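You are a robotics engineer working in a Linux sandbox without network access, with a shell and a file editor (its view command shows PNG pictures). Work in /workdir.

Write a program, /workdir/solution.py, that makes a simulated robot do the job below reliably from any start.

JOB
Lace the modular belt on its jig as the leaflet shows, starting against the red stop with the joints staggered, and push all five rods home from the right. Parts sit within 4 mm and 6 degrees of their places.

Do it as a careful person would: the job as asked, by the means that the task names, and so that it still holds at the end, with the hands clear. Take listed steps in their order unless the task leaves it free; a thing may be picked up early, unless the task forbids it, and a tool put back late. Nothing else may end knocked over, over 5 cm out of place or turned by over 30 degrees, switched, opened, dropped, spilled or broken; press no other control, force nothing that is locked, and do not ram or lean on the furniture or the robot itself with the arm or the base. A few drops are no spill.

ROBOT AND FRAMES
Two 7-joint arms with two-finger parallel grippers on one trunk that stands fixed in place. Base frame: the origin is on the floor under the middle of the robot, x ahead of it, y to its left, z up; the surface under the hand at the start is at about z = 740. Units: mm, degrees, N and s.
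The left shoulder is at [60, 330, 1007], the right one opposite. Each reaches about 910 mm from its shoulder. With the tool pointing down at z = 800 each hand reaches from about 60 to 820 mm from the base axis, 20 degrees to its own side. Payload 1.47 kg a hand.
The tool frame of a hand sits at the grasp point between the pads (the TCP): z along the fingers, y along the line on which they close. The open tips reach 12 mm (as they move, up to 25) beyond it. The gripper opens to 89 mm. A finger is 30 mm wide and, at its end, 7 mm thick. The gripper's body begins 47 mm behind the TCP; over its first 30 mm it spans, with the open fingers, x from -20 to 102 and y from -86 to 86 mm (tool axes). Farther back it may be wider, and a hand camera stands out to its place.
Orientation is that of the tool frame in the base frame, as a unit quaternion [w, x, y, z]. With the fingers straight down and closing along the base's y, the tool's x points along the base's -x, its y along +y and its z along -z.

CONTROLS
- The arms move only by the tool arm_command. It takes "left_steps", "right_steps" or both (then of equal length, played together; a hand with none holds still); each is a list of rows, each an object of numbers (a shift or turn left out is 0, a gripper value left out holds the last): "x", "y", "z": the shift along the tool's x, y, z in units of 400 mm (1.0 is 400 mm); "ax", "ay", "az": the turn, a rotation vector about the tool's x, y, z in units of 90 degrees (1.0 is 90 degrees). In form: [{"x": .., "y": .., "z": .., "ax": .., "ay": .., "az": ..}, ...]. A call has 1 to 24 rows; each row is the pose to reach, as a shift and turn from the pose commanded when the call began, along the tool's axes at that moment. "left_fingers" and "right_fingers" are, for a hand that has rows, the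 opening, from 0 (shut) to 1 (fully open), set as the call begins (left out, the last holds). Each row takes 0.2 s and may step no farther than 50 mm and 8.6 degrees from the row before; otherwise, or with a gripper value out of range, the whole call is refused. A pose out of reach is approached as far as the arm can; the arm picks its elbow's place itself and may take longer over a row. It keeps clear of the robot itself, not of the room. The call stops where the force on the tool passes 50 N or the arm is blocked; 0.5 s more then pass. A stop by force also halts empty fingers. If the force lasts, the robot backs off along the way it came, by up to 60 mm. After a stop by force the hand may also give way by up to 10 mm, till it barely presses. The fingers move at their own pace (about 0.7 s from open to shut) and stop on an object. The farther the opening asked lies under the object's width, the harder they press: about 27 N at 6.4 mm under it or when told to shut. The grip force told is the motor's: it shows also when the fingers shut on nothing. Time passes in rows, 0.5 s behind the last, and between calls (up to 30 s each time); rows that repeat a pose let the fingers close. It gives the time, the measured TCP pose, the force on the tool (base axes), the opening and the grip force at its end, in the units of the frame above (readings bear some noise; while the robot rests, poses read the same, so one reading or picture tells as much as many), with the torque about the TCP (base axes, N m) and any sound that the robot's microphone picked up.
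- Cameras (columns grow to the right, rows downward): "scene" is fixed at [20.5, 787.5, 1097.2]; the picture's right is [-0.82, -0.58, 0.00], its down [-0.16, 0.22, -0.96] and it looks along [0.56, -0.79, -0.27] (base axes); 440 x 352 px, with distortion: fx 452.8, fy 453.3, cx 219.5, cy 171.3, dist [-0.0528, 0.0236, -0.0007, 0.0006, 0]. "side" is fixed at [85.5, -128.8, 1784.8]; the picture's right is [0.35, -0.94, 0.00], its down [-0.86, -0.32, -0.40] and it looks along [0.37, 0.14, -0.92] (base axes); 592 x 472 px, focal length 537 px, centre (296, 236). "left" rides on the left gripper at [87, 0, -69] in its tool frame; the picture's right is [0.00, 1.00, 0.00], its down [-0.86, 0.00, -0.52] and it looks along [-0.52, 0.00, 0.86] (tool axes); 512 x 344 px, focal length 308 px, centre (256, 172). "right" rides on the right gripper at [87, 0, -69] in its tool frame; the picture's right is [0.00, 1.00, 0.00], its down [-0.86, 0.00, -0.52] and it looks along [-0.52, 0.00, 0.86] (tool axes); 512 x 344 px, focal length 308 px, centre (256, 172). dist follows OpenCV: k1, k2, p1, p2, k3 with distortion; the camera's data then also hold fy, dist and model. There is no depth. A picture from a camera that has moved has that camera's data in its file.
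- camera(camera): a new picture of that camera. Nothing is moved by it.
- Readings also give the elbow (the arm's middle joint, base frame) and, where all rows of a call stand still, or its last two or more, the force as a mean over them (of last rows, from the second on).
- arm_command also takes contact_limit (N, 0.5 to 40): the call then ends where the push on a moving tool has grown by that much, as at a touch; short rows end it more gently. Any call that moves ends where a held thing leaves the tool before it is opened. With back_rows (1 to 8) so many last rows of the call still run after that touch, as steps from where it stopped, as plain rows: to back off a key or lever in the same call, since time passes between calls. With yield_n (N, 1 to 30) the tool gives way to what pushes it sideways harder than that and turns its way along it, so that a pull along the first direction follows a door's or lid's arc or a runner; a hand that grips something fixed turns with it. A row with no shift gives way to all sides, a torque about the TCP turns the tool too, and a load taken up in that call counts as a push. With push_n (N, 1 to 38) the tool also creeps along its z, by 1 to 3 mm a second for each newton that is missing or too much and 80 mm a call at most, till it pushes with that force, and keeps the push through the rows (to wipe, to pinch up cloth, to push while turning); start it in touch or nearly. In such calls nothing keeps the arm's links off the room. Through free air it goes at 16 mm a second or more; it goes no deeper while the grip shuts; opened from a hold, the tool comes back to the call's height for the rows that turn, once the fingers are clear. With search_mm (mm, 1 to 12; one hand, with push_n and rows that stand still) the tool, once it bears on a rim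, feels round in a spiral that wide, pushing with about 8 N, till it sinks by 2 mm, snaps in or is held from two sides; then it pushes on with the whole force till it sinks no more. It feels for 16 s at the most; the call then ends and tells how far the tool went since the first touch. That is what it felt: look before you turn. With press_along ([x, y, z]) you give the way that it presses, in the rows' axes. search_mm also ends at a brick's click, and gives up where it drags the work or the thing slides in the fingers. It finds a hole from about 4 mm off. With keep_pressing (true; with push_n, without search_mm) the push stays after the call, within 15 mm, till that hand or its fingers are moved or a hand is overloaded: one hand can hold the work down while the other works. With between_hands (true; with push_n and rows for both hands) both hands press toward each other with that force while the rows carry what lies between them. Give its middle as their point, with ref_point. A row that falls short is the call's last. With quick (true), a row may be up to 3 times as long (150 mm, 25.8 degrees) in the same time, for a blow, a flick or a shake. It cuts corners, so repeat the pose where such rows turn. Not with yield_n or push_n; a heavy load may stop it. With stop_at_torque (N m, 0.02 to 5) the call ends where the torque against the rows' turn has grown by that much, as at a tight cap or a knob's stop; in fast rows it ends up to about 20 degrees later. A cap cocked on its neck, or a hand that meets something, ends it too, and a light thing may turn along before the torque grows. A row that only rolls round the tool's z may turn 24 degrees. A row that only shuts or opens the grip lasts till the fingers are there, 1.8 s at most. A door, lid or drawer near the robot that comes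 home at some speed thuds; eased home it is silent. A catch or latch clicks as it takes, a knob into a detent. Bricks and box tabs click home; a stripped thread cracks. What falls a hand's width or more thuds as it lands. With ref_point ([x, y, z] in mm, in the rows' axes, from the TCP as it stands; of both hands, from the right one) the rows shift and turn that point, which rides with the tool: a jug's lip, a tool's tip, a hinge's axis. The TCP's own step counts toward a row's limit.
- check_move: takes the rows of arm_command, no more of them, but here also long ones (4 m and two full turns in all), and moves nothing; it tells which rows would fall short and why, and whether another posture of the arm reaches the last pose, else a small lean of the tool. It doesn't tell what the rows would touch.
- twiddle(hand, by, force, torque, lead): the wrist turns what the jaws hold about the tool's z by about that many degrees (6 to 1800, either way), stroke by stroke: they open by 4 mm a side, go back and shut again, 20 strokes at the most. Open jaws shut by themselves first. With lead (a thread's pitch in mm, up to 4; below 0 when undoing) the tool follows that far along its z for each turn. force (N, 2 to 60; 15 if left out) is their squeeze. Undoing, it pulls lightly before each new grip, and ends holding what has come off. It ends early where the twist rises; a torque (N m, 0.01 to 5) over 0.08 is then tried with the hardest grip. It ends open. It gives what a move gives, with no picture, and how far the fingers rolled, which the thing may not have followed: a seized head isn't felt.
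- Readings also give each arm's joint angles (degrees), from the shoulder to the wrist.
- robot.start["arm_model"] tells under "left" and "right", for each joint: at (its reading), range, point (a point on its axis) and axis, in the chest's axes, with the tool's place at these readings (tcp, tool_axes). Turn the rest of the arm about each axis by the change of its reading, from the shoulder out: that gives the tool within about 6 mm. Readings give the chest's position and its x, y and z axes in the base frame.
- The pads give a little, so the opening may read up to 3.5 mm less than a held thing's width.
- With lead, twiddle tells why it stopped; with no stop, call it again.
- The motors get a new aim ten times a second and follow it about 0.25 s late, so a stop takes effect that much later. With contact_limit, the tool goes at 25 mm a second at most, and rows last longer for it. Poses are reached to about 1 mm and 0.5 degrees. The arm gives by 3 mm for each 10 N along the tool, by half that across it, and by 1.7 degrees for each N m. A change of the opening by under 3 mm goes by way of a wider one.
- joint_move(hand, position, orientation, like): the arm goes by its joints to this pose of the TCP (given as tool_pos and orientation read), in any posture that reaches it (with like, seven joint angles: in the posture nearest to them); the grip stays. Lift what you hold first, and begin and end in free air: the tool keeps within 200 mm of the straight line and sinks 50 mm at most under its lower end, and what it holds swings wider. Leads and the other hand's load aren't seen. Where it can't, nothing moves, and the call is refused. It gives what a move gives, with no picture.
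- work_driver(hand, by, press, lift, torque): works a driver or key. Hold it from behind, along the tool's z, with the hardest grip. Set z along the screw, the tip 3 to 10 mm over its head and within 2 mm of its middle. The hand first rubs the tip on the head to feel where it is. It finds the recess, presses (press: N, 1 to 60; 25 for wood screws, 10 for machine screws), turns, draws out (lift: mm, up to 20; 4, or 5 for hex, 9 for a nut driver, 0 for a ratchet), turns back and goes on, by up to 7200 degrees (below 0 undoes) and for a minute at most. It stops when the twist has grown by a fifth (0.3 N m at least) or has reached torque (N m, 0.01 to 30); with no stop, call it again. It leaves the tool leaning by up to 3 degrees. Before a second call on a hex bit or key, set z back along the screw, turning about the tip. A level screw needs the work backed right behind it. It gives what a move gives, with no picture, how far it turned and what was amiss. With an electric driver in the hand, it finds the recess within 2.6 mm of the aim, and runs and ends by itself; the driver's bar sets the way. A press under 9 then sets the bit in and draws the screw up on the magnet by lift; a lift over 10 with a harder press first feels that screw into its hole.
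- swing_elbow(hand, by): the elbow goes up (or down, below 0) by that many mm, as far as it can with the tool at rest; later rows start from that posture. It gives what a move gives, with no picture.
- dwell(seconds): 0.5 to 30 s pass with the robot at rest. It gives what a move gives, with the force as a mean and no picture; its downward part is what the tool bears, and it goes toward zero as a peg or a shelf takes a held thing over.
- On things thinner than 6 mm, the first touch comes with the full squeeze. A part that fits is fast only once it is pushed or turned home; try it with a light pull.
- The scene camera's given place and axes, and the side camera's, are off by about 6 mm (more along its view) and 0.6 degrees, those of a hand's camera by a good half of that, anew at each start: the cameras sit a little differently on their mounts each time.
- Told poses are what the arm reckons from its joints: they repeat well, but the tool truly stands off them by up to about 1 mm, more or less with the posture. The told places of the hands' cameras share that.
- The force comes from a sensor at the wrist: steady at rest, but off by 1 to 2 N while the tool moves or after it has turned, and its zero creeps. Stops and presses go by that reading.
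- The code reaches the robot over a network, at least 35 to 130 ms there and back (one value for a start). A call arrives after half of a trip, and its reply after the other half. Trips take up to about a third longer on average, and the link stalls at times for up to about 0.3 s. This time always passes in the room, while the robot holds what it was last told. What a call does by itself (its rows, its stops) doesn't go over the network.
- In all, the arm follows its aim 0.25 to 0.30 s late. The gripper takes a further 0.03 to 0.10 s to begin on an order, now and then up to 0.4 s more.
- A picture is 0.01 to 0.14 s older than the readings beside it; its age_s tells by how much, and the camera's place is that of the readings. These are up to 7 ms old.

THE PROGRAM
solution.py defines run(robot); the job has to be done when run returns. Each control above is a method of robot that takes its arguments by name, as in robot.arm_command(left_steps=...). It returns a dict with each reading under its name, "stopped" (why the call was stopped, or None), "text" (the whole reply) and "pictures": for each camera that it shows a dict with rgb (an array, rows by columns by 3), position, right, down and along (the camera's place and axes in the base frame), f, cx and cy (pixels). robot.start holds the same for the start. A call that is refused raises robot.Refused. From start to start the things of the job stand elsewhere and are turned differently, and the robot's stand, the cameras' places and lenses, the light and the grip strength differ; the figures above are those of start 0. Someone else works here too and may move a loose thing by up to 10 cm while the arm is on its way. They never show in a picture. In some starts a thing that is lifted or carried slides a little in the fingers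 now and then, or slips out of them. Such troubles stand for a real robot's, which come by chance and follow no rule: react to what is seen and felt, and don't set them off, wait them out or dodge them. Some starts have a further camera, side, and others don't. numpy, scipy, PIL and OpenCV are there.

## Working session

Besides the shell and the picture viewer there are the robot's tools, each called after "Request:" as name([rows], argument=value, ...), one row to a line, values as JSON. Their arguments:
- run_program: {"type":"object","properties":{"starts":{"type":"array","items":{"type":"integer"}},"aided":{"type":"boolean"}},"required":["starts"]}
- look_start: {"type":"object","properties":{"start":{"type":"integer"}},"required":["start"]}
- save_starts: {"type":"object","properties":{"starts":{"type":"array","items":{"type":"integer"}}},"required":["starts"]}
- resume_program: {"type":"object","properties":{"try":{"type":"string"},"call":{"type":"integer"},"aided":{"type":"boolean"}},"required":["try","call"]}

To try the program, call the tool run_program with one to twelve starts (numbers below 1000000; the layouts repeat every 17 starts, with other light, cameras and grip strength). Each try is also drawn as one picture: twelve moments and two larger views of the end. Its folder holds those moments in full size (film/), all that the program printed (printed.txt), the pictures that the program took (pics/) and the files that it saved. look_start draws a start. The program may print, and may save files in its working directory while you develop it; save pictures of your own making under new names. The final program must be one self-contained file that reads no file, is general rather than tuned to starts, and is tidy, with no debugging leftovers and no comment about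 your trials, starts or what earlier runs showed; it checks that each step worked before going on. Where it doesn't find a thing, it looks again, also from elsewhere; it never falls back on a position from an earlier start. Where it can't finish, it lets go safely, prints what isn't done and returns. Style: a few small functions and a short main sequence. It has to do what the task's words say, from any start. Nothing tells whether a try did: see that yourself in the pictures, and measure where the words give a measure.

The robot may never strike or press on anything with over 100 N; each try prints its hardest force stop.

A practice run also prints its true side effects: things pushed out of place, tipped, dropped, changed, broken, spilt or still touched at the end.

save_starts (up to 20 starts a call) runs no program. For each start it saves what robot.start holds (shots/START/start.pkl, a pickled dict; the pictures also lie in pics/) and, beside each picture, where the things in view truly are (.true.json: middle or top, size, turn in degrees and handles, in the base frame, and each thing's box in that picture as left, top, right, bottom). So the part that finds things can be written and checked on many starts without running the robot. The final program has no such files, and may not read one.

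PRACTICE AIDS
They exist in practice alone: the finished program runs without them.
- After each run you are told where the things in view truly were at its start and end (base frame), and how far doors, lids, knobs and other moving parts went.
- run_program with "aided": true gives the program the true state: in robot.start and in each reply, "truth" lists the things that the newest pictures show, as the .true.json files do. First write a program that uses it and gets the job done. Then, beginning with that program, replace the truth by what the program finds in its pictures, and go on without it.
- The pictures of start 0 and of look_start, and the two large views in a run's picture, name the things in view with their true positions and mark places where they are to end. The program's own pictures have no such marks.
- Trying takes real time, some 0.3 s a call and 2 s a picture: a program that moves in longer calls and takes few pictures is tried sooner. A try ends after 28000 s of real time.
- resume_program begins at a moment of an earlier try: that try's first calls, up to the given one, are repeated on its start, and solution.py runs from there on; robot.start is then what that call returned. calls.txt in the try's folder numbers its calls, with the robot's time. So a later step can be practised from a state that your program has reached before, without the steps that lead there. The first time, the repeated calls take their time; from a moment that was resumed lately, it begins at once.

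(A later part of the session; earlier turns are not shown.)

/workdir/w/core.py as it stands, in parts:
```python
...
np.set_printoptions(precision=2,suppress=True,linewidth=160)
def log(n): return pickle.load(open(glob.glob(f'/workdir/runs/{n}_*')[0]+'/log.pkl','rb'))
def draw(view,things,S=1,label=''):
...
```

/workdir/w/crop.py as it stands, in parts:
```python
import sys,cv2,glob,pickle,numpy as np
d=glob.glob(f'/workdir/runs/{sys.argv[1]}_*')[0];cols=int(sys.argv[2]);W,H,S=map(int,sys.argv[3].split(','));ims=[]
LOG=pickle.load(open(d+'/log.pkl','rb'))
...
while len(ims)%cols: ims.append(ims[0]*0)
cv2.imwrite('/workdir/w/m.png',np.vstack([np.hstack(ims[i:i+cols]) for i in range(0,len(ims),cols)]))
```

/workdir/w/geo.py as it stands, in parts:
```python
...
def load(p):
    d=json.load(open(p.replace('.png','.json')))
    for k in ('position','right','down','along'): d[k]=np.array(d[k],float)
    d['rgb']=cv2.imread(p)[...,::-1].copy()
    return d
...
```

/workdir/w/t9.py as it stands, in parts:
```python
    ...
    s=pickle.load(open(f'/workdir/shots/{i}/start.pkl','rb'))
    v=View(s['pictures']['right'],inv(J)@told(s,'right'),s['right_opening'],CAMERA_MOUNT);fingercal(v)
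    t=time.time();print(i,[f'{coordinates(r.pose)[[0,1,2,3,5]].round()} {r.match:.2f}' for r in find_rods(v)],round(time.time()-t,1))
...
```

View /workdir/runs/006_start2/film.png

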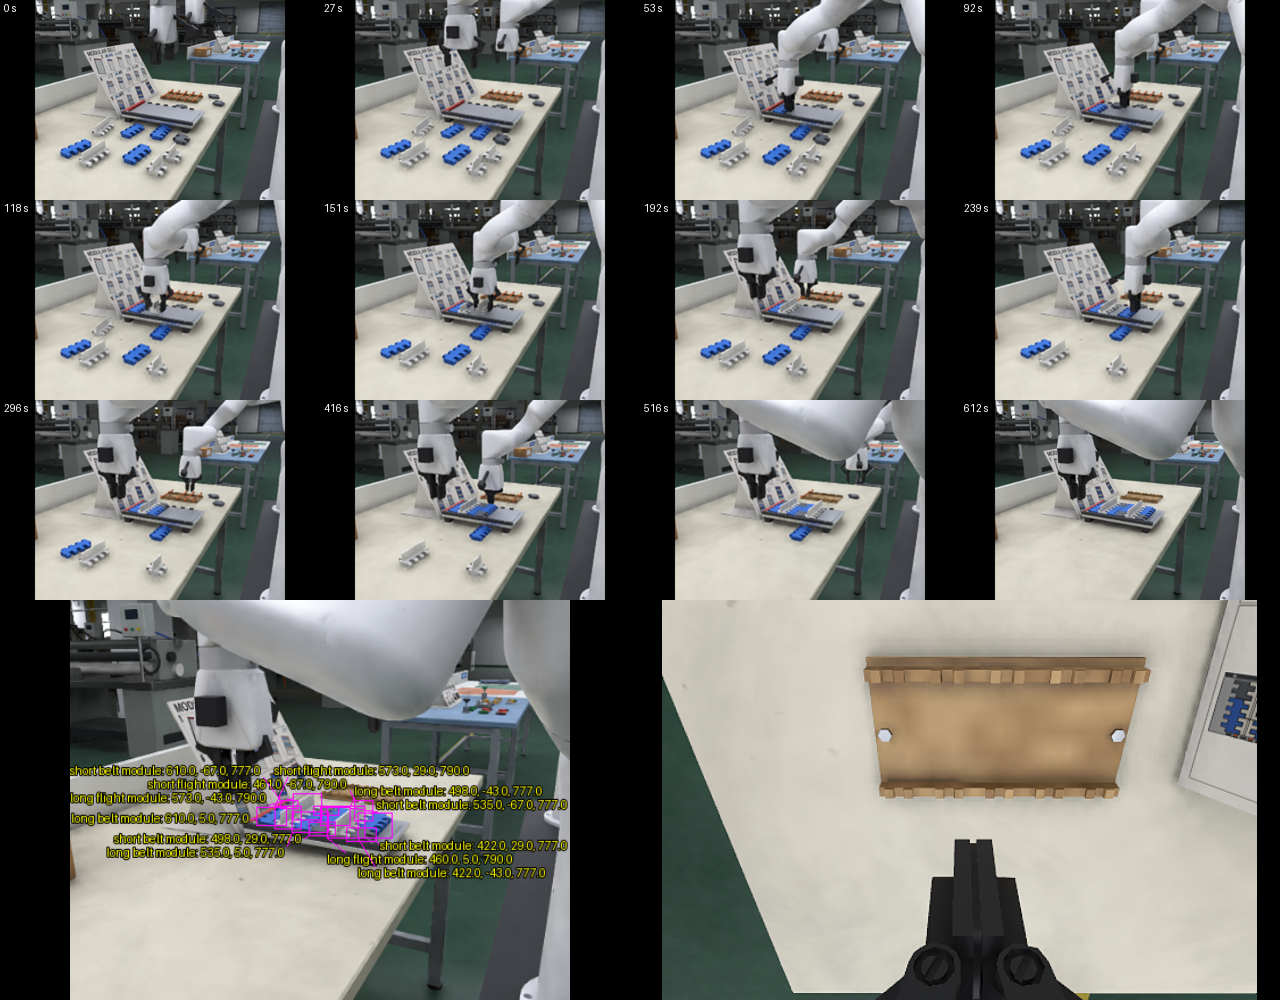

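```bash
cd /workdir; grep -E 'False|CARRY|CAL' runs/006_start1/trace.txt | grep -v 'track' | cut -c1-150; tail -150 runs/006_start1/trace.txt | head -75 | cut -c1-210; grep -B6 -A3 'CARRY False' runs/006_start2/trace.txt | cut -c1-250
```

```text
CAL right [636.77 -19.64 768.67   0.     0.     0.  ] [ 0.1   2.01  5.45  0.2   0.04 -0.08]
CAL left [637.8  -19.73 769.28   0.     0.     0.09] [-2.29 -0.68 -0.25  0.2  -0.21 -0.32]
CARRY True long belt [-78.62  21.23  16.93   0.21  -0.02   0.12] m0.94
CARRY True short belt [-76.74 -45.85  17.59   0.43  -0.06   0.31] m0.87
CARRY True short flight [-116.65   45.14   17.15    0.07    0.37   -0.19] m0.83
CARRY True long flight [-115.52  -21.53   16.78    0.13    0.03   -0.08] m0.84
CARRY True rod [ -44.62 -221.84   22.16   -1.01    0.      0.11] m0.85
CARRY True long belt [-154.44   21.23   16.86    0.35    0.46   -0.05] m0.94
CARRY True short belt [-153.6   -44.42   17.1    -0.06    0.1    -0.53] m0.80
CARRY True rod [ -83.17 -222.09   22.05   -1.18    0.     -0.05] m0.86
CARRY True short belt [-191.     46.13   15.96   -0.48   -0.07   -0.14] m0.81
CARRY False long belt [-181.24   50.21    0.      0.      0.      2.89] m0.96
SET_DOWN False long belt [-181.24   50.21    0.      0.      0.      2.89] m0.96
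CARRY True long belt [-192.52  -21.86   18.09    0.39    0.09   -0.23] m0.75
SLIDE_IN False long belt [-189.48  -22.34    0.89   -0.26   -0.03    1.17] m0.69
  #249 pick 426.4 l [458.5, 108.9, 796.1] F [0.6, 0.4, 0.2] o 61.9
  #250 pick camera left
  #251 pick 428.9 l [459.8, 107.8, 764.2] F [-0.1, -0.2, 0.4] o 61.9
  #252 pick 430.7 l [459.7, 107.8, 764.2] F [-0.3, 0.0, 0.0] o 52.1
PICK True long belt [-177.92  127.83  -30.16    0.      0.      4.92] m0.96
  #253 carry 432.4 l [456.5, 30.3, 817.9] F [1.4, 0.7, 0.0] o 14.1 stopped in row 6 (left hand): the held thing left the tool; the commanded pose is now the measured one
  #254 carry 433.5 l [452.0, 29.5, 816.6] F [0.1, -0.1, -0.6] o 14.1
  #255 carry 434.5 l [451.7, 28.6, 845.9] F [-0.1, 0.4, -0.5] o 14.1
CARRY False long belt [-181.24   50.21    0.      0.      0.      2.89] m0.96
SET_DOWN False long belt [-181.24   50.21    0.      0.      0.      2.89] m0.96
  #256 approach 435.9 l [457.0, 13.7, 873.7] F [0.2, 0.3, -0.3] o 62.3
  #257 approach camera left
    found ['long belt [-181.  191.  -30.] 0.76']
    found ['short belt [-139.   48.    0.] 0.80']
  #258 approach 439.7 l [563.4, 87.0, 843.2] F [0.1, -0.1, 0.0] o 62.3
  #259 approach camera left
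    found []
  #260 approach 443.5 l [445.8, 159.1, 843.7] F [0.2, 0.1, -0.2] o 62.3
  #261 approach camera left
    found ['long belt [-165.  209.  -30.] 0.80']
  #262 approach 446.3 l [462.7, 177.1, 844.0] F [-0.3, 0.3, 0.0] o 62.3
  #263 approach camera left
    found ['long belt [-180.  190.  -30.] 0.81']
  #264 approach 448.9 l [446.7, 158.4, 843.7] F [0.1, 0.3, -0.1] o 62.3
  #265 approach camera left
    found ['long belt [-180.  190.  -30.] 0.78']
APPROACH left long belt [-180.49  190.25  -30.33    0.      0.    -41.48] m0.78
  #266 pick 452.4 l [456.5, 170.1, 797.1] F [-0.4, 0.0, 0.1] o 62.3
  #267 pick camera left
  #268 pick 454.9 l [456.3, 170.0, 765.0] F [0.4, 0.2, -0.1] o 62.3
  #269 pick 456.7 l [456.3, 170.4, 765.2] F [0.2, 0.1, 0.1] o 52.1
PICK True long belt [-180.45  190.1   -30.24    0.      0.    -41.57] m0.79
  #270 carry 459.4 l [445.4, -42.0, 812.5] F [-0.2, 0.5, -0.6] o 52.1
  #271 carry camera left
    track jig [ 0.3   0.1  -0.62  0.    0.    0.  ] m0.86 True
    track long belt [-192.52  -21.86   18.09    0.39    0.09   -0.23] m0.75 True
CARRY True long belt [-192.52  -21.86   18.09    0.39    0.09   -0.23] m0.75
  #272 set_down 461.5 l [445.6, -42.0, 795.1] F [0.4, 0.0, 0.8] o 52.1 stopped in row 6 (left hand): the force on the tool changed by as much as was asked; the commanded pose now li
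  #273 set_down 462.8 l [445.6, -42.0, 795.1] F [0.7, -0.6, 0.2] o 60.0
  #274 set_down 464.0 l [445.6, -41.9, 844.1] F [0.2, -0.8, 0.2] o 60.0
SET_DOWN True long belt [-192.3  -21.5    0.     0.     0.     0. ] m0.75
  #275 take_by_knuckle 467.4 l [416.7, -47.7, 815.7] F [0.2, -0.4, 0.5] o 17.1
  #276 take_by_knuckle camera left
    track jig [-0.14  0.18 -0.03  0.    0.    0.  ] m0.75 True
    track long belt [-192.4   -22.08    0.44    0.      0.      0.28] m0.74 True
  #277 take_by_knuckle 469.5 l [416.6, -48.3, 800.0] F [0.0, -0.3, -0.4] o 17.1
  #278 take_by_knuckle 470.7 l [416.5, -48.3, 800.0] F [0.0, -0.1, -0.1] o 11.0
TAKE_BY_KNUCKLE True long belt [-192.4   -22.08    0.44    0.      0.      0.28] m0.74
  #279 slide_in 472.0 l [420.3, -48.7, 800.0] F [-0.8, -0.5, -0.1] o 11.0 stopped in row 4 (left hand): the force on the tool changed by as much as was asked; the commanded pose now li
  #280 slide_in camera left
    track jig [ 0.03 -0.02 -0.05  0.    0.    0.  ] m0.72 True
    track long belt [-102.34   24.5     0.25    0.06    0.01    0.22] m0.00 False
    track short belt [-102.03  -46.93    0.73   -0.39    0.05    0.96] m0.00 False
    track short belt [-138.83   48.59    0.65   -0.23    0.17   -0.34] m0.94 True
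    track long belt [-189.24  -22.14    0.66   -0.15    0.09    1.76] m0.69 True
  AIMS at [-48.93   1.08] front [-48.94   1.66] aims [-0.19 -0.18] [array([-0.04, -0.38]), array([0.28, 0.  ]), array([ 1.5 , -0.07])]
  #281 slide_in 473.4 l [420.7, -48.6, 800.0] F [0.3, 0.1, 0.4] o 11.0 stopped in row 3 (left hand): the force on the tool changed by as much as was asked; the commanded pose now li
  #282 slide_in camera left
    track jig [-0.04 -0.03  0.02  0.    0.    0.  ] m0.68 True
    track long belt [-102.34   24.5     0.25    0.06    0.01    0.22] m0.00 False
    track short belt [-102.03  -46.93    0.73   -0.39    0.05    0.96] m0.00 False
    track short belt [-138.43   48.48    0.59   -0.19    0.17   -0.14] m0.97 True
    track long belt [-189.04  -22.07    0.55   -0.18    0.39    1.64] m0.70 True
  AIMS at [-48.69   1.15] front [-48.7   1.7] aims [-0.19 -0.3 ] [array([-0.04, -0.38]), array([0.28, 0.  ]), array([ 1.89, -0.25])]
  #283 slide_in 474.7 l [420.4, -48.6, 800.0] F [-0.6, 0.0, -0.2] o 11.0 stopped in row 2 (left hand): the force on the tool changed by as much as was asked; the commanded pose now li
  #284 slide_in camera left
    track jig [-0.07  0.09 -0.06  0.    0.    0.  ] m0.72 True
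    track long belt [-102.34   24.5     0.25    0.06    0.01    0.22] m0.00 False
    track short belt [-102.03  -46.93    0.73   -0.39    0.05    0.96] m0.00 False
    track short belt [-138.42   48.66    0.79   -0.16    0.2    -0.14] m0.91 True
    track long belt [-188.95  -22.16    0.97    0.01   -0.25    1.46] m0.68 True
  AIMS at [-48.68   1.04] front [-48.69   1.53] aims [-0.19 -0.12] [array([-0.04, -0.38]), array([0.28, 0.  ]), array([ 1.9 , -0.07])]
  #285 slide_in 476.1 l [420.6, -48.6, 800.0] F [-0.6, -0.1, -0.2] o 11.0 stopped in row 3 (left hand): the force on the tool changed by as much as was asked; the commanded pose now li
  #286 slide_in camera left
    track jig [0.09 0.02 0.03 0.   0.   0.  ] m0.71 True
  #134 pick 209.2 l [462.6, 110.2, 763.7] F [0.2, -0.1, 0.3] o 62.0
  #135 pick 211.0 l [462.5, 110.2, 763.7] F [0.3, -0.3, 0.1] o 51.9
PICK True long belt [-175.52  129.29  -30.39    0.      0.      2.06] m0.99
  #136 carry 212.9 l [479.6, 15.0, 814.8] F [-0.8, -1.0, -0.2] o 0.0 stopped in row 7 (left hand): the held thing left the tool; the commanded pose is now the measured one
  #137 carry 213.9 l [481.3, 17.4, 815.1] F [0.0, -0.1, -0.1] o 0.0
  #138 carry 214.8 l [481.5, 19.3, 845.6] F [0.1, 0.2, -0.2] o 0.0
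CARRY False long belt [-158.68   34.12    0.      0.      0.     -0.05] m0.99
SET_DOWN False long belt [-158.68   34.12    0.      0.      0.     -0.05] m0.99
  #139 approach 216.2 l [479.2, 1.2, 872.9] F [0.3, -0.3, 0.0] o 62.5
  #140 approach camera left
```

```bash
cd /workdir/w; cat > pm.py <<'E'
# usage: pm.py rundir cols scale callnumbers...   (pictures from log.pkl)
import sys,cv2,glob,pickle,numpy as np
d=glob.glob(f'/workdir/runs/{sys.argv[1]}')[0];cols=int(sys.argv[2]);sc=float(sys.argv[3]);ims=[]
st,L=pickle.load(open(d+'/log.pkl','rb'))
for n in sys.argv[4:]:
    k,a,r=L[int(n)-1];im=np.asarray(r['pictures'][a['camera']]['rgb'])[...,::-1]
    im=cv2.resize(im,(int(512*sc),int(344*sc)),interpolation=cv2.INTER_CUBIC)
    cv2.putText(im,n,(5,18),0,0.6,(0,0,255),1);ims.append(im)
while len(ims)%cols: ims.append(ims[0]*0)
cv2.imwrite('/workdir/w/m.png',np.vstack([np.hstack(ims[i:i+cols]) for i in range(0,len(ims),cols)]))
E
cat > tr.py <<'E'
# usage: tr.py rundir from to : changes in the truth
import sys,glob,pickle,numpy as np
st,L=pickle.load(open(glob.glob(f'/workdir/runs/{sys.argv[1]}')[0]+'/log.pkl','rb'))
last=None
for n in range(int(sys.argv[2]),int(sys.argv[3])+1):
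    T=L[n-1][2].get('truth')
    if last and T:
        for t in T:
            if t not in last: print(n,t['name'],t['centre'],'yaw',t['yaw'],'tilt',t['tilt'],t['foot_top_z'])
    last=T or last
E
python3 tr.py 006_start1 250 267; python3 tr.py 006_start2 133 143; python3 pm.py 006_start1 3 1.2 250 257 259 261 265 280
```

```text
253 long belt module [454.0, 52.0, 808.0] yaw 93.0 tilt 90 [779.0, 837.0]
254 long belt module [451.0, 52.0, 807.0] yaw 92.0 tilt 90 [777.0, 836.0]
255 long belt module [450.0, 51.0, 836.0] yaw 92.0 tilt 90 [807.0, 865.0]
256 long belt module [465.0, 178.0, 748.0] yaw -132.0 tilt 177 [740.0, 757.0]
257 long belt module [464.0, 179.0, 747.0] yaw -132.0 tilt 180 [740.0, 754.0]
136 long belt module [460.0, 114.0, 747.0] yaw -91.0 tilt 0 [740.0, 754.0]
```

View /workdir/w/m.png

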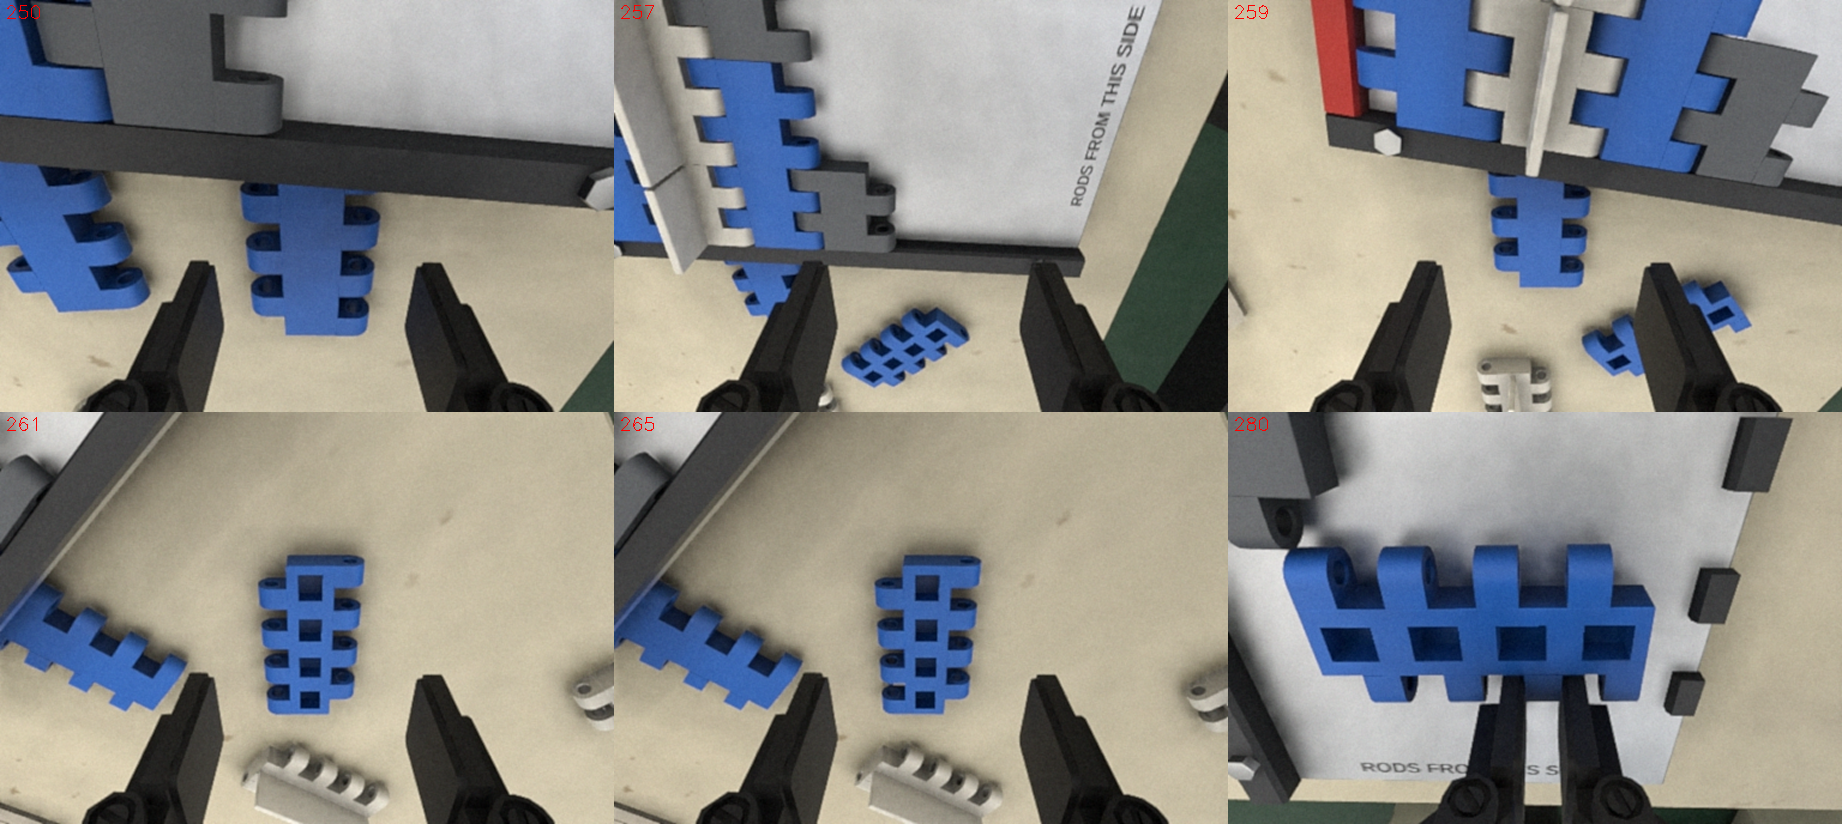

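```bash
cd /workdir/w; grep -B3 -E 'CARRY True.*m0\.[56]' ../runs/006_start2/trace.txt | cut -c1-150; python3 - <<'E'
import pickle
st,L=pickle.load(open('/workdir/runs/006_start2/log.pkl','rb'))
for n in range(0,len(L),24):
    while L[n][0]=='camera': n+=1
    r=L[n][2];print(n,r['left_joint angles'],r['left_elbow'],r['right_joint angles'],r['right_elbow'])
for j in st['arm_model']['left']['joints'] if 'joints' in st['arm_model']['left'] else []: print(j['range'])
E
python3 pm.py 006_start2 2 1.5 $(grep -B3 -E 'CARRY True.*m0\.[56]' ../runs/006_start2/trace.txt | grep camera | sed 's/ *#//;s/ .*//') $(grep 'push_home camera' ../runs/006_start2/trace.txt | tail -1| sed 's/ *#//;s/ .*//')
```

```text
  #193 carry camera right
    track jig [-0.13  0.81  0.4   0.    0.    0.  ] m0.65 True
    track rod [ -83.18 -221.97   22.43   -0.25    0.     -0.04] m0.65 False
CARRY True rod [ -83.14 -222.35   25.94   -3.56    0.06    0.22] m0.62
--
  #234 carry camera left
    track jig [ 0.25 -0.13 -0.64  0.    0.    0.  ] m0.84 True
    track long belt [-192.98  -21.66   16.96    0.07    0.07   -0.05] m0.51 False
CARRY True long belt [-193.08  -21.51   18.66    0.73    2.33   -0.68] m0.51
--
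  #356 carry camera left
    track jig [-0.42 -0.15 -0.35  0.    0.    0.  ] m0.73 True
    track long belt [-259.4   -21.52   17.11    0.     -0.     -0.16] m0.56 False
CARRY True long belt [-259.56  -21.36   18.55    0.55    2.45   -0.94] m0.56
0 [30.8, -3.3, -25.3, 126.2, -1.7, 56.9, -83.4] [97.7, 334.0, 1302.0] [86.4, -21.1, -51.4, 114.3, -16.7, 79.6, -140.0] [96.0, -407.8, 1292.1]
24 [46.7, 32.8, -16.5, 94.0, 10.8, 54.7, -63.5] [208.9, 194.0, 1226.0] [87.1, -1.0, -84.3, 123.2, -0.9, 56.9, -86.6] [112.1, -333.0, 1300.1]
48 [53.8, 8.5, -23.6, 147.8, 8.5, 24.5, -77.5] [131.0, 269.0, 1290.0] [87.0, -1.0, -84.2, 123.2, -0.9, 56.9, -86.6] [112.0, -332.8, 1299.8]
72 [64.9, -3.7, -50.8, 160.3, -7.5, 22.6, -68.1] [103.1, 333.9, 1302.1] [86.8, -1.0, -84.1, 123.2, -0.9, 56.9, -86.6] [111.9, -333.1, 1299.9]
97 [64.0, 39.7, -30.4, 96.3, 24.3, 51.0, -66.3] [181.0, 141.8, 1203.9] [86.7, -0.9, -84.0, 123.2, -0.7, 56.9, -86.7] [112.0, -332.0, 1300.1]
121 [59.4, 0.9, -52.2, 122.3, 0.9, 57.0, -83.4] [114.0, 319.0, 1299.1] [60.2, 42.2, -46.0, 101.6, 37.9, 52.7, -92.4] [203.9, -154.8, 1200.0]
144 [52.3, 15.2, -41.9, 142.2, 21.5, 28.0, -103.6] [158.0, 260.9, 1279.9] [76.1, -1.0, -73.0, 123.2, -1.6, 57.1, -85.6] [111.0, -332.2, 1300.1]
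168 [61.7, 1.1, -54.5, 122.1, 0.9, 57.3, -83.3] [115.1, 318.1, 1299.0] [80.3, 28.9, -50.7, 119.0, 30.3, 46.3, -78.3] [129.0, -168.1, 1247.0]
193 [61.6, 1.1, -54.4, 122.1, 1.0, 57.3, -83.4] [115.1, 318.1, 1299.0] [148.4, -36.4, -127.3, 115.5, -36.4, 45.6, -47.2] [252.0, -399.0, 1224.2]
216 [61.4, 1.1, -54.2, 122.1, 0.9, 57.4, -83.3] [114.8, 319.2, 1299.1] [102.8, 40.6, -63.6, 117.8, 47.5, 52.4, 12.8] [60.0, -116.2, 1213.8]
240 [95.6, 36.0, -53.5, 114.5, 38.7, 49.2, 20.8] [83.0, 129.0, 1225.8] [87.1, -1.7, -84.2, 123.3, -1.7, 56.9, -86.1] [111.9, -336.1, 1300.2]
264 [50.3, 24.5, -52.9, 118.5, 26.2, 49.2, -110.6] [188.0, 241.0, 1260.0] [77.8, -1.3, -75.0, 123.4, -1.3, 56.9, -86.0] [111.0, -333.9, 1300.0]
289 [137.2, 2.8, -134.0, 160.4, 5.2, 21.6, -92.8] [101.9, 317.2, 1301.0] [77.7, -1.3, -74.9, 123.4, -1.3, 56.9, -86.0] [111.0, -333.9, 1300.0]
313 [108.8, -57.1, -79.2, 117.9, -56.1, 83.4, -41.9] [186.0, 540.9, 1173.9] [61.4, 18.5, -57.1, 141.1, 30.0, 32.2, -109.8] [156.0, -246.1, 1275.9]
337 [109.0, -57.8, -79.0, 117.8, -56.6, 83.9, -41.6] [188.1, 543.1, 1171.9] [110.7, 27.1, -61.0, 129.2, 35.9, 43.0, 24.9] [47.9, -168.0, 1256.0]
361 [168.4, -39.1, -112.3, 123.7, -48.9, 51.0, 87.1] [266.0, 323.0, 1222.0] [95.7, -22.2, -86.7, 122.2, -25.3, 61.5, -68.2] [123.1, -431.8, 1279.0]
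385 [109.0, -57.8, -79.2, 117.8, -56.5, 83.8, -41.7] [187.9, 542.8, 1172.1] [97.3, -28.6, -86.1, 121.5, -31.9, 64.4, -63.3] [129.1, -460.1, 1265.9]
```

View /workdir/w/m.png

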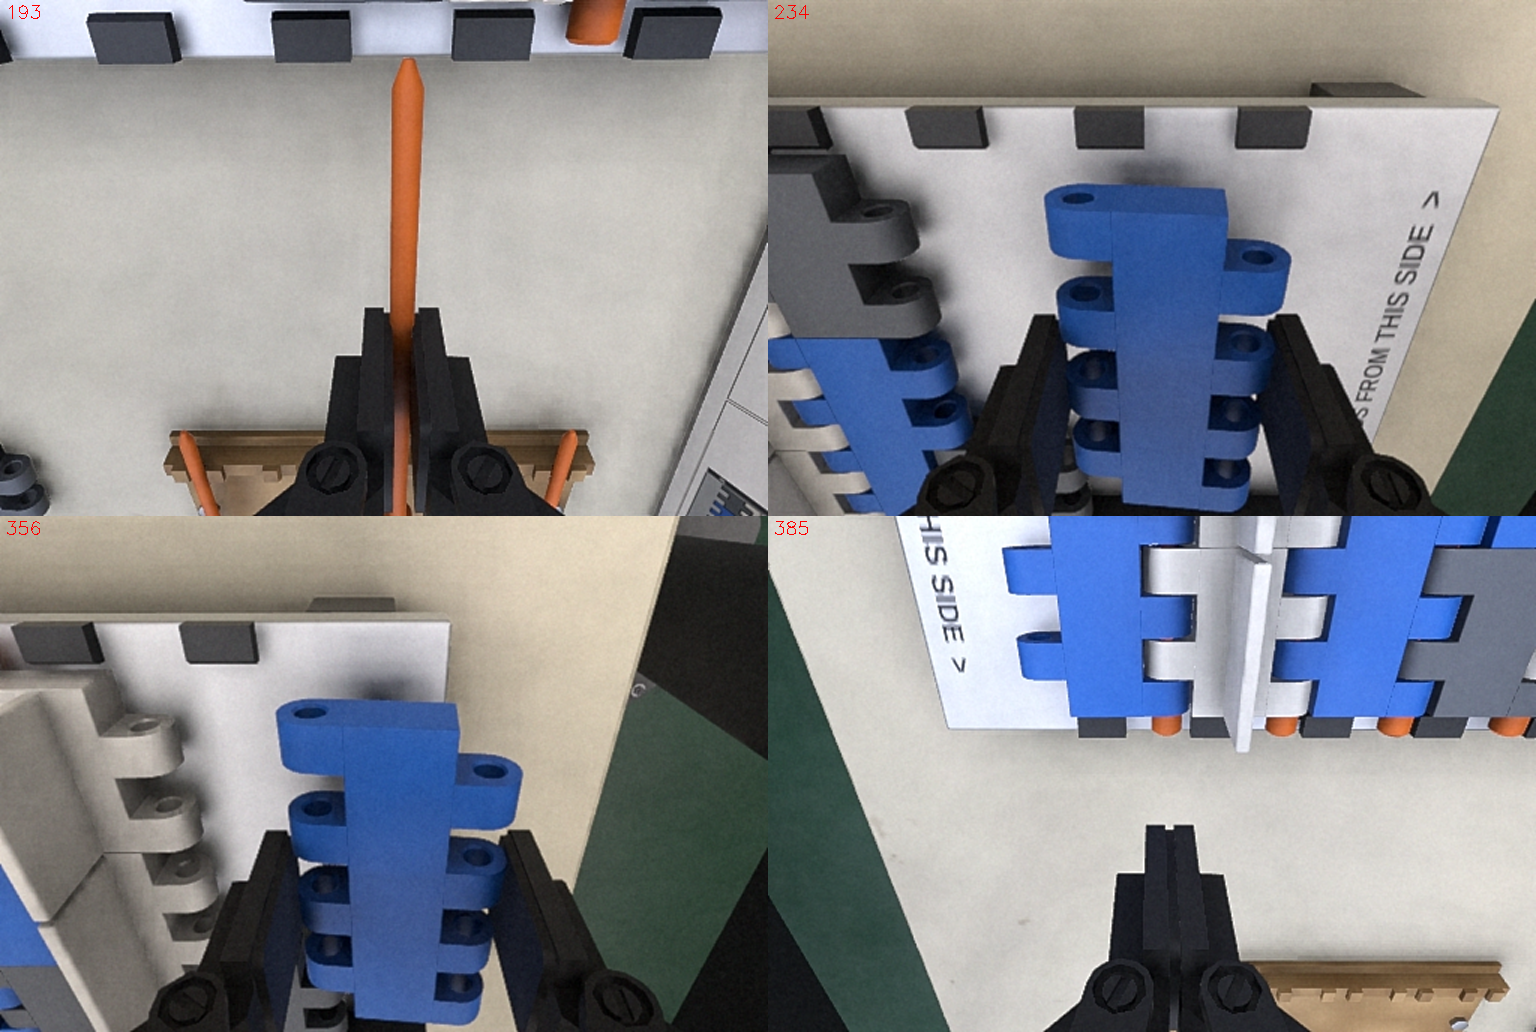

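```bash
cd /workdir/w; python3 tr.py 006_start2 229 238; python3 tr.py 006_start2 352 360; python3 tr.py 006_start2 190 195;  for s in 1 2; do python3 tr.py 006_start$s 1 300 | grep module | grep -v 'tilt 0' | head -20; done; sed -n '/#229 /,/#237 /p' ../runs/006_start2/trace.txt | cut -c1-150; python3 - <<'E'
import pickle
st,L=pickle.load(open('/workdir/runs/006_start2/log.pkl','rb'))
print(st['arm_model']['left'])
E
```

```text
232 long belt module [644.0, 322.0, 747.0] yaw -101.0 tilt 0 [740.0, 754.0]
233 long belt module [445.0, -42.0, 795.0] yaw -90.0 tilt 5 [786.0, 804.0]
235 long belt module [446.0, -42.0, 779.0] yaw -90.0 tilt 5 [769.0, 788.0]
236 long belt module [446.0, -42.0, 777.0] yaw -90.0 tilt 0 [770.0, 784.0]
355 long belt module [378.0, -42.0, 795.0] yaw -90.0 tilt 5 [786.0, 804.0]
356 long belt module [378.0, -41.0, 795.0] yaw -90.0 tilt 5 [786.0, 804.0]
357 long belt module [378.0, -42.0, 779.0] yaw -89.0 tilt 5 [769.0, 788.0]
358 long belt module [378.0, -42.0, 777.0] yaw -89.0 tilt 0 [770.0, 784.0]
191 hinge rod [504.0, -321.0, 757.0] yaw 180.0 tilt 90 [751.0, 763.0]
192 hinge rod [553.0, -175.0, 792.0] yaw 180.0 tilt 90 [786.0, 798.0]
194 short belt module [535.0, -67.0, 777.0] yaw -89.0 tilt 0 [770.0, 784.0]
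194 hinge rod [554.0, -165.0, 777.0] yaw 163.0 tilt 93 [766.0, 787.0]
194 hinge rod [592.0, -23.0, 777.0] yaw -1.0 tilt 90 [771.0, 782.0]
195 long flight module [572.0, -43.0, 790.0] yaw -90.0 tilt 0 [770.0, 809.0]
195 short belt module [533.0, -67.0, 777.0] yaw -87.0 tilt 1 [770.0, 785.0]
195 hinge rod [554.0, -165.0, 780.0] yaw 162.0 tilt 94 [769.0, 790.0]
195 hinge rod [591.0, -23.0, 777.0] yaw 0.0 tilt 90 [771.0, 782.0]
116 long flight module [572.0, -43.0, 790.0] yaw -90.0 tilt 3 [770.0, 811.0]
116 short belt module [610.0, -67.0, 778.0] yaw -90.0 tilt 3 [770.0, 786.0]
190 long flight module [573.0, -43.0, 790.0] yaw -90.0 tilt 2 [770.0, 811.0]
190 short belt module [535.0, -67.0, 778.0] yaw -89.0 tilt 2 [770.0, 786.0]
253 long belt module [454.0, 52.0, 808.0] yaw 93.0 tilt 90 [779.0, 837.0]
254 long belt module [451.0, 52.0, 807.0] yaw 92.0 tilt 90 [777.0, 836.0]
255 long belt module [450.0, 51.0, 836.0] yaw 92.0 tilt 90 [807.0, 865.0]
256 long belt module [465.0, 178.0, 748.0] yaw -132.0 tilt 177 [740.0, 757.0]
257 long belt module [464.0, 179.0, 747.0] yaw -132.0 tilt 180 [740.0, 754.0]
270 long belt module [445.0, -30.0, 794.0] yaw -90.0 tilt 180 [787.0, 802.0]
272 long belt module [445.0, -30.0, 777.0] yaw -90.0 tilt 180 [770.0, 784.0]
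279 long belt module [448.0, -30.0, 777.0] yaw -88.0 tilt 180 [770.0, 784.0]
283 short belt module [498.0, 29.0, 777.0] yaw -90.0 tilt 1 [770.0, 785.0]
283 long belt module [448.0, -30.0, 777.0] yaw -89.0 tilt 179 [770.0, 785.0]
285 short belt module [498.0, 29.0, 777.0] yaw -90.0 tilt 1 [770.0, 784.0]
285 long belt module [448.0, -30.0, 777.0] yaw -89.0 tilt 180 [770.0, 784.0]
286 long belt module [448.0, -30.0, 777.0] yaw -88.0 tilt 180 [770.0, 784.0]
288 long belt module [448.0, -30.0, 777.0] yaw -89.0 tilt 180 [770.0, 784.0]
289 short belt module [498.0, 28.0, 777.0] yaw -90.0 tilt 1 [770.0, 785.0]
289 long belt module [448.0, -30.0, 777.0] yaw -89.0 tilt 180 [770.0, 785.0]
40 short belt module [394.0, 156.0, 748.0] yaw -101.0 tilt 2 [740.0, 756.0]
75 short flight module [521.0, 25.0, 808.0] yaw -90.0 tilt 2 [787.0, 828.0]
77 short flight module [521.0, 25.0, 790.0] yaw -91.0 tilt 2 [770.0, 811.0]
122 long flight module [572.0, -43.0, 790.0] yaw -90.0 tilt 1 [770.0, 810.0]
122 short belt module [610.0, -67.0, 777.0] yaw -90.0 tilt 1 [770.0, 785.0]
195 short belt module [533.0, -67.0, 777.0] yaw -87.0 tilt 1 [770.0, 785.0]
196 long flight module [573.0, -43.0, 790.0] yaw -90.0 tilt 1 [770.0, 811.0]
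196 short belt module [535.0, -67.0, 778.0] yaw -90.0 tilt 1 [770.0, 785.0]
233 long belt module [445.0, -42.0, 795.0] yaw -90.0 tilt 5 [786.0, 804.0]
235 long belt module [446.0, -42.0, 779.0] yaw -90.0 tilt 5 [769.0, 788.0]
257 short belt module [535.0, -67.0, 777.0] yaw -90.0 tilt 1 [770.0, 785.0]
  #229 pick 362.8 l [643.9, 322.7, 796.6] F [0.4, 0.1, -0.4] o 62.0
  #230 pick camera left
  #231 pick 365.1 l [644.5, 323.4, 764.3] F [-0.1, 0.0, 0.2] o 62.0
  #232 pick 366.8 l [644.5, 323.4, 764.5] F [0.1, 0.0, 0.4] o 51.9
PICK True long belt [  6.84 341.76 -30.14   0.     0.   -10.35] m0.98
  #233 carry 370.6 l [445.6, -40.5, 811.6] F [0.0, -0.5, 0.0] o 51.7
  #234 carry camera left
    track jig [ 0.25 -0.13 -0.64  0.    0.    0.  ] m0.84 True
    track long belt [-192.98  -21.66   16.96    0.07    0.07   -0.05] m0.51 False
CARRY True long belt [-193.08  -21.51   18.66    0.73    2.33   -0.68] m0.51
  #235 set_down 372.7 l [446.4, -40.7, 795.1] F [-0.3, 0.3, 1.0] o 51.7 stopped in row 6 (left hand): the force on the tool changed by as much as was 
  #236 set_down 373.9 l [446.4, -40.7, 795.0] F [-0.3, 0.5, 0.2] o 60.1
  #237 set_down 375.1 l [445.4, -40.5, 844.2] F [0.0, 0.8, 0.3] o 60.1
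{'at': [47.77, -8.28, -19.02, 119.38, -2.8, 68.55, -149.88], 'range': [[-175.0, 175.0], [-116.0, 118.0], [-175.0, 175.0], [-3.0, 181.0], [-175.0, 175.0], [-95.0, 178.0], [-175.0, 175.0]], 'point': [[60.0, 330.0, 0.0], [60.0, 330.0, 0.0], [31.6, 361.3, 289.9], [77.3, 336.4, 297.1], [379.8, 166.3, 243.5], [379.8, 166.3, 243.5], [445.5, 128.3, 146.4]], 'axis': [[0.0, 0.0, -1.0], [0.7404, 0.6722, 0.0], [0.0968, -0.1067, -0.9896], [0.4832, 0.8742, -0.0469], [-0.8057, 0.465, 0.3668], [0.4994, 0.8664, -0.0014], [0.0017, 0.0006, 1.0]], 'slides': [False, False, False, False, False, False, False], 'tcp': [445.2, 128.2, -3.4], 'tool_axes': [[-1.0, -0.0027, 0.0017], [-0.0027, 1.0, -0.0006], [-0.0017, -0.0006, -1.0]]}
```

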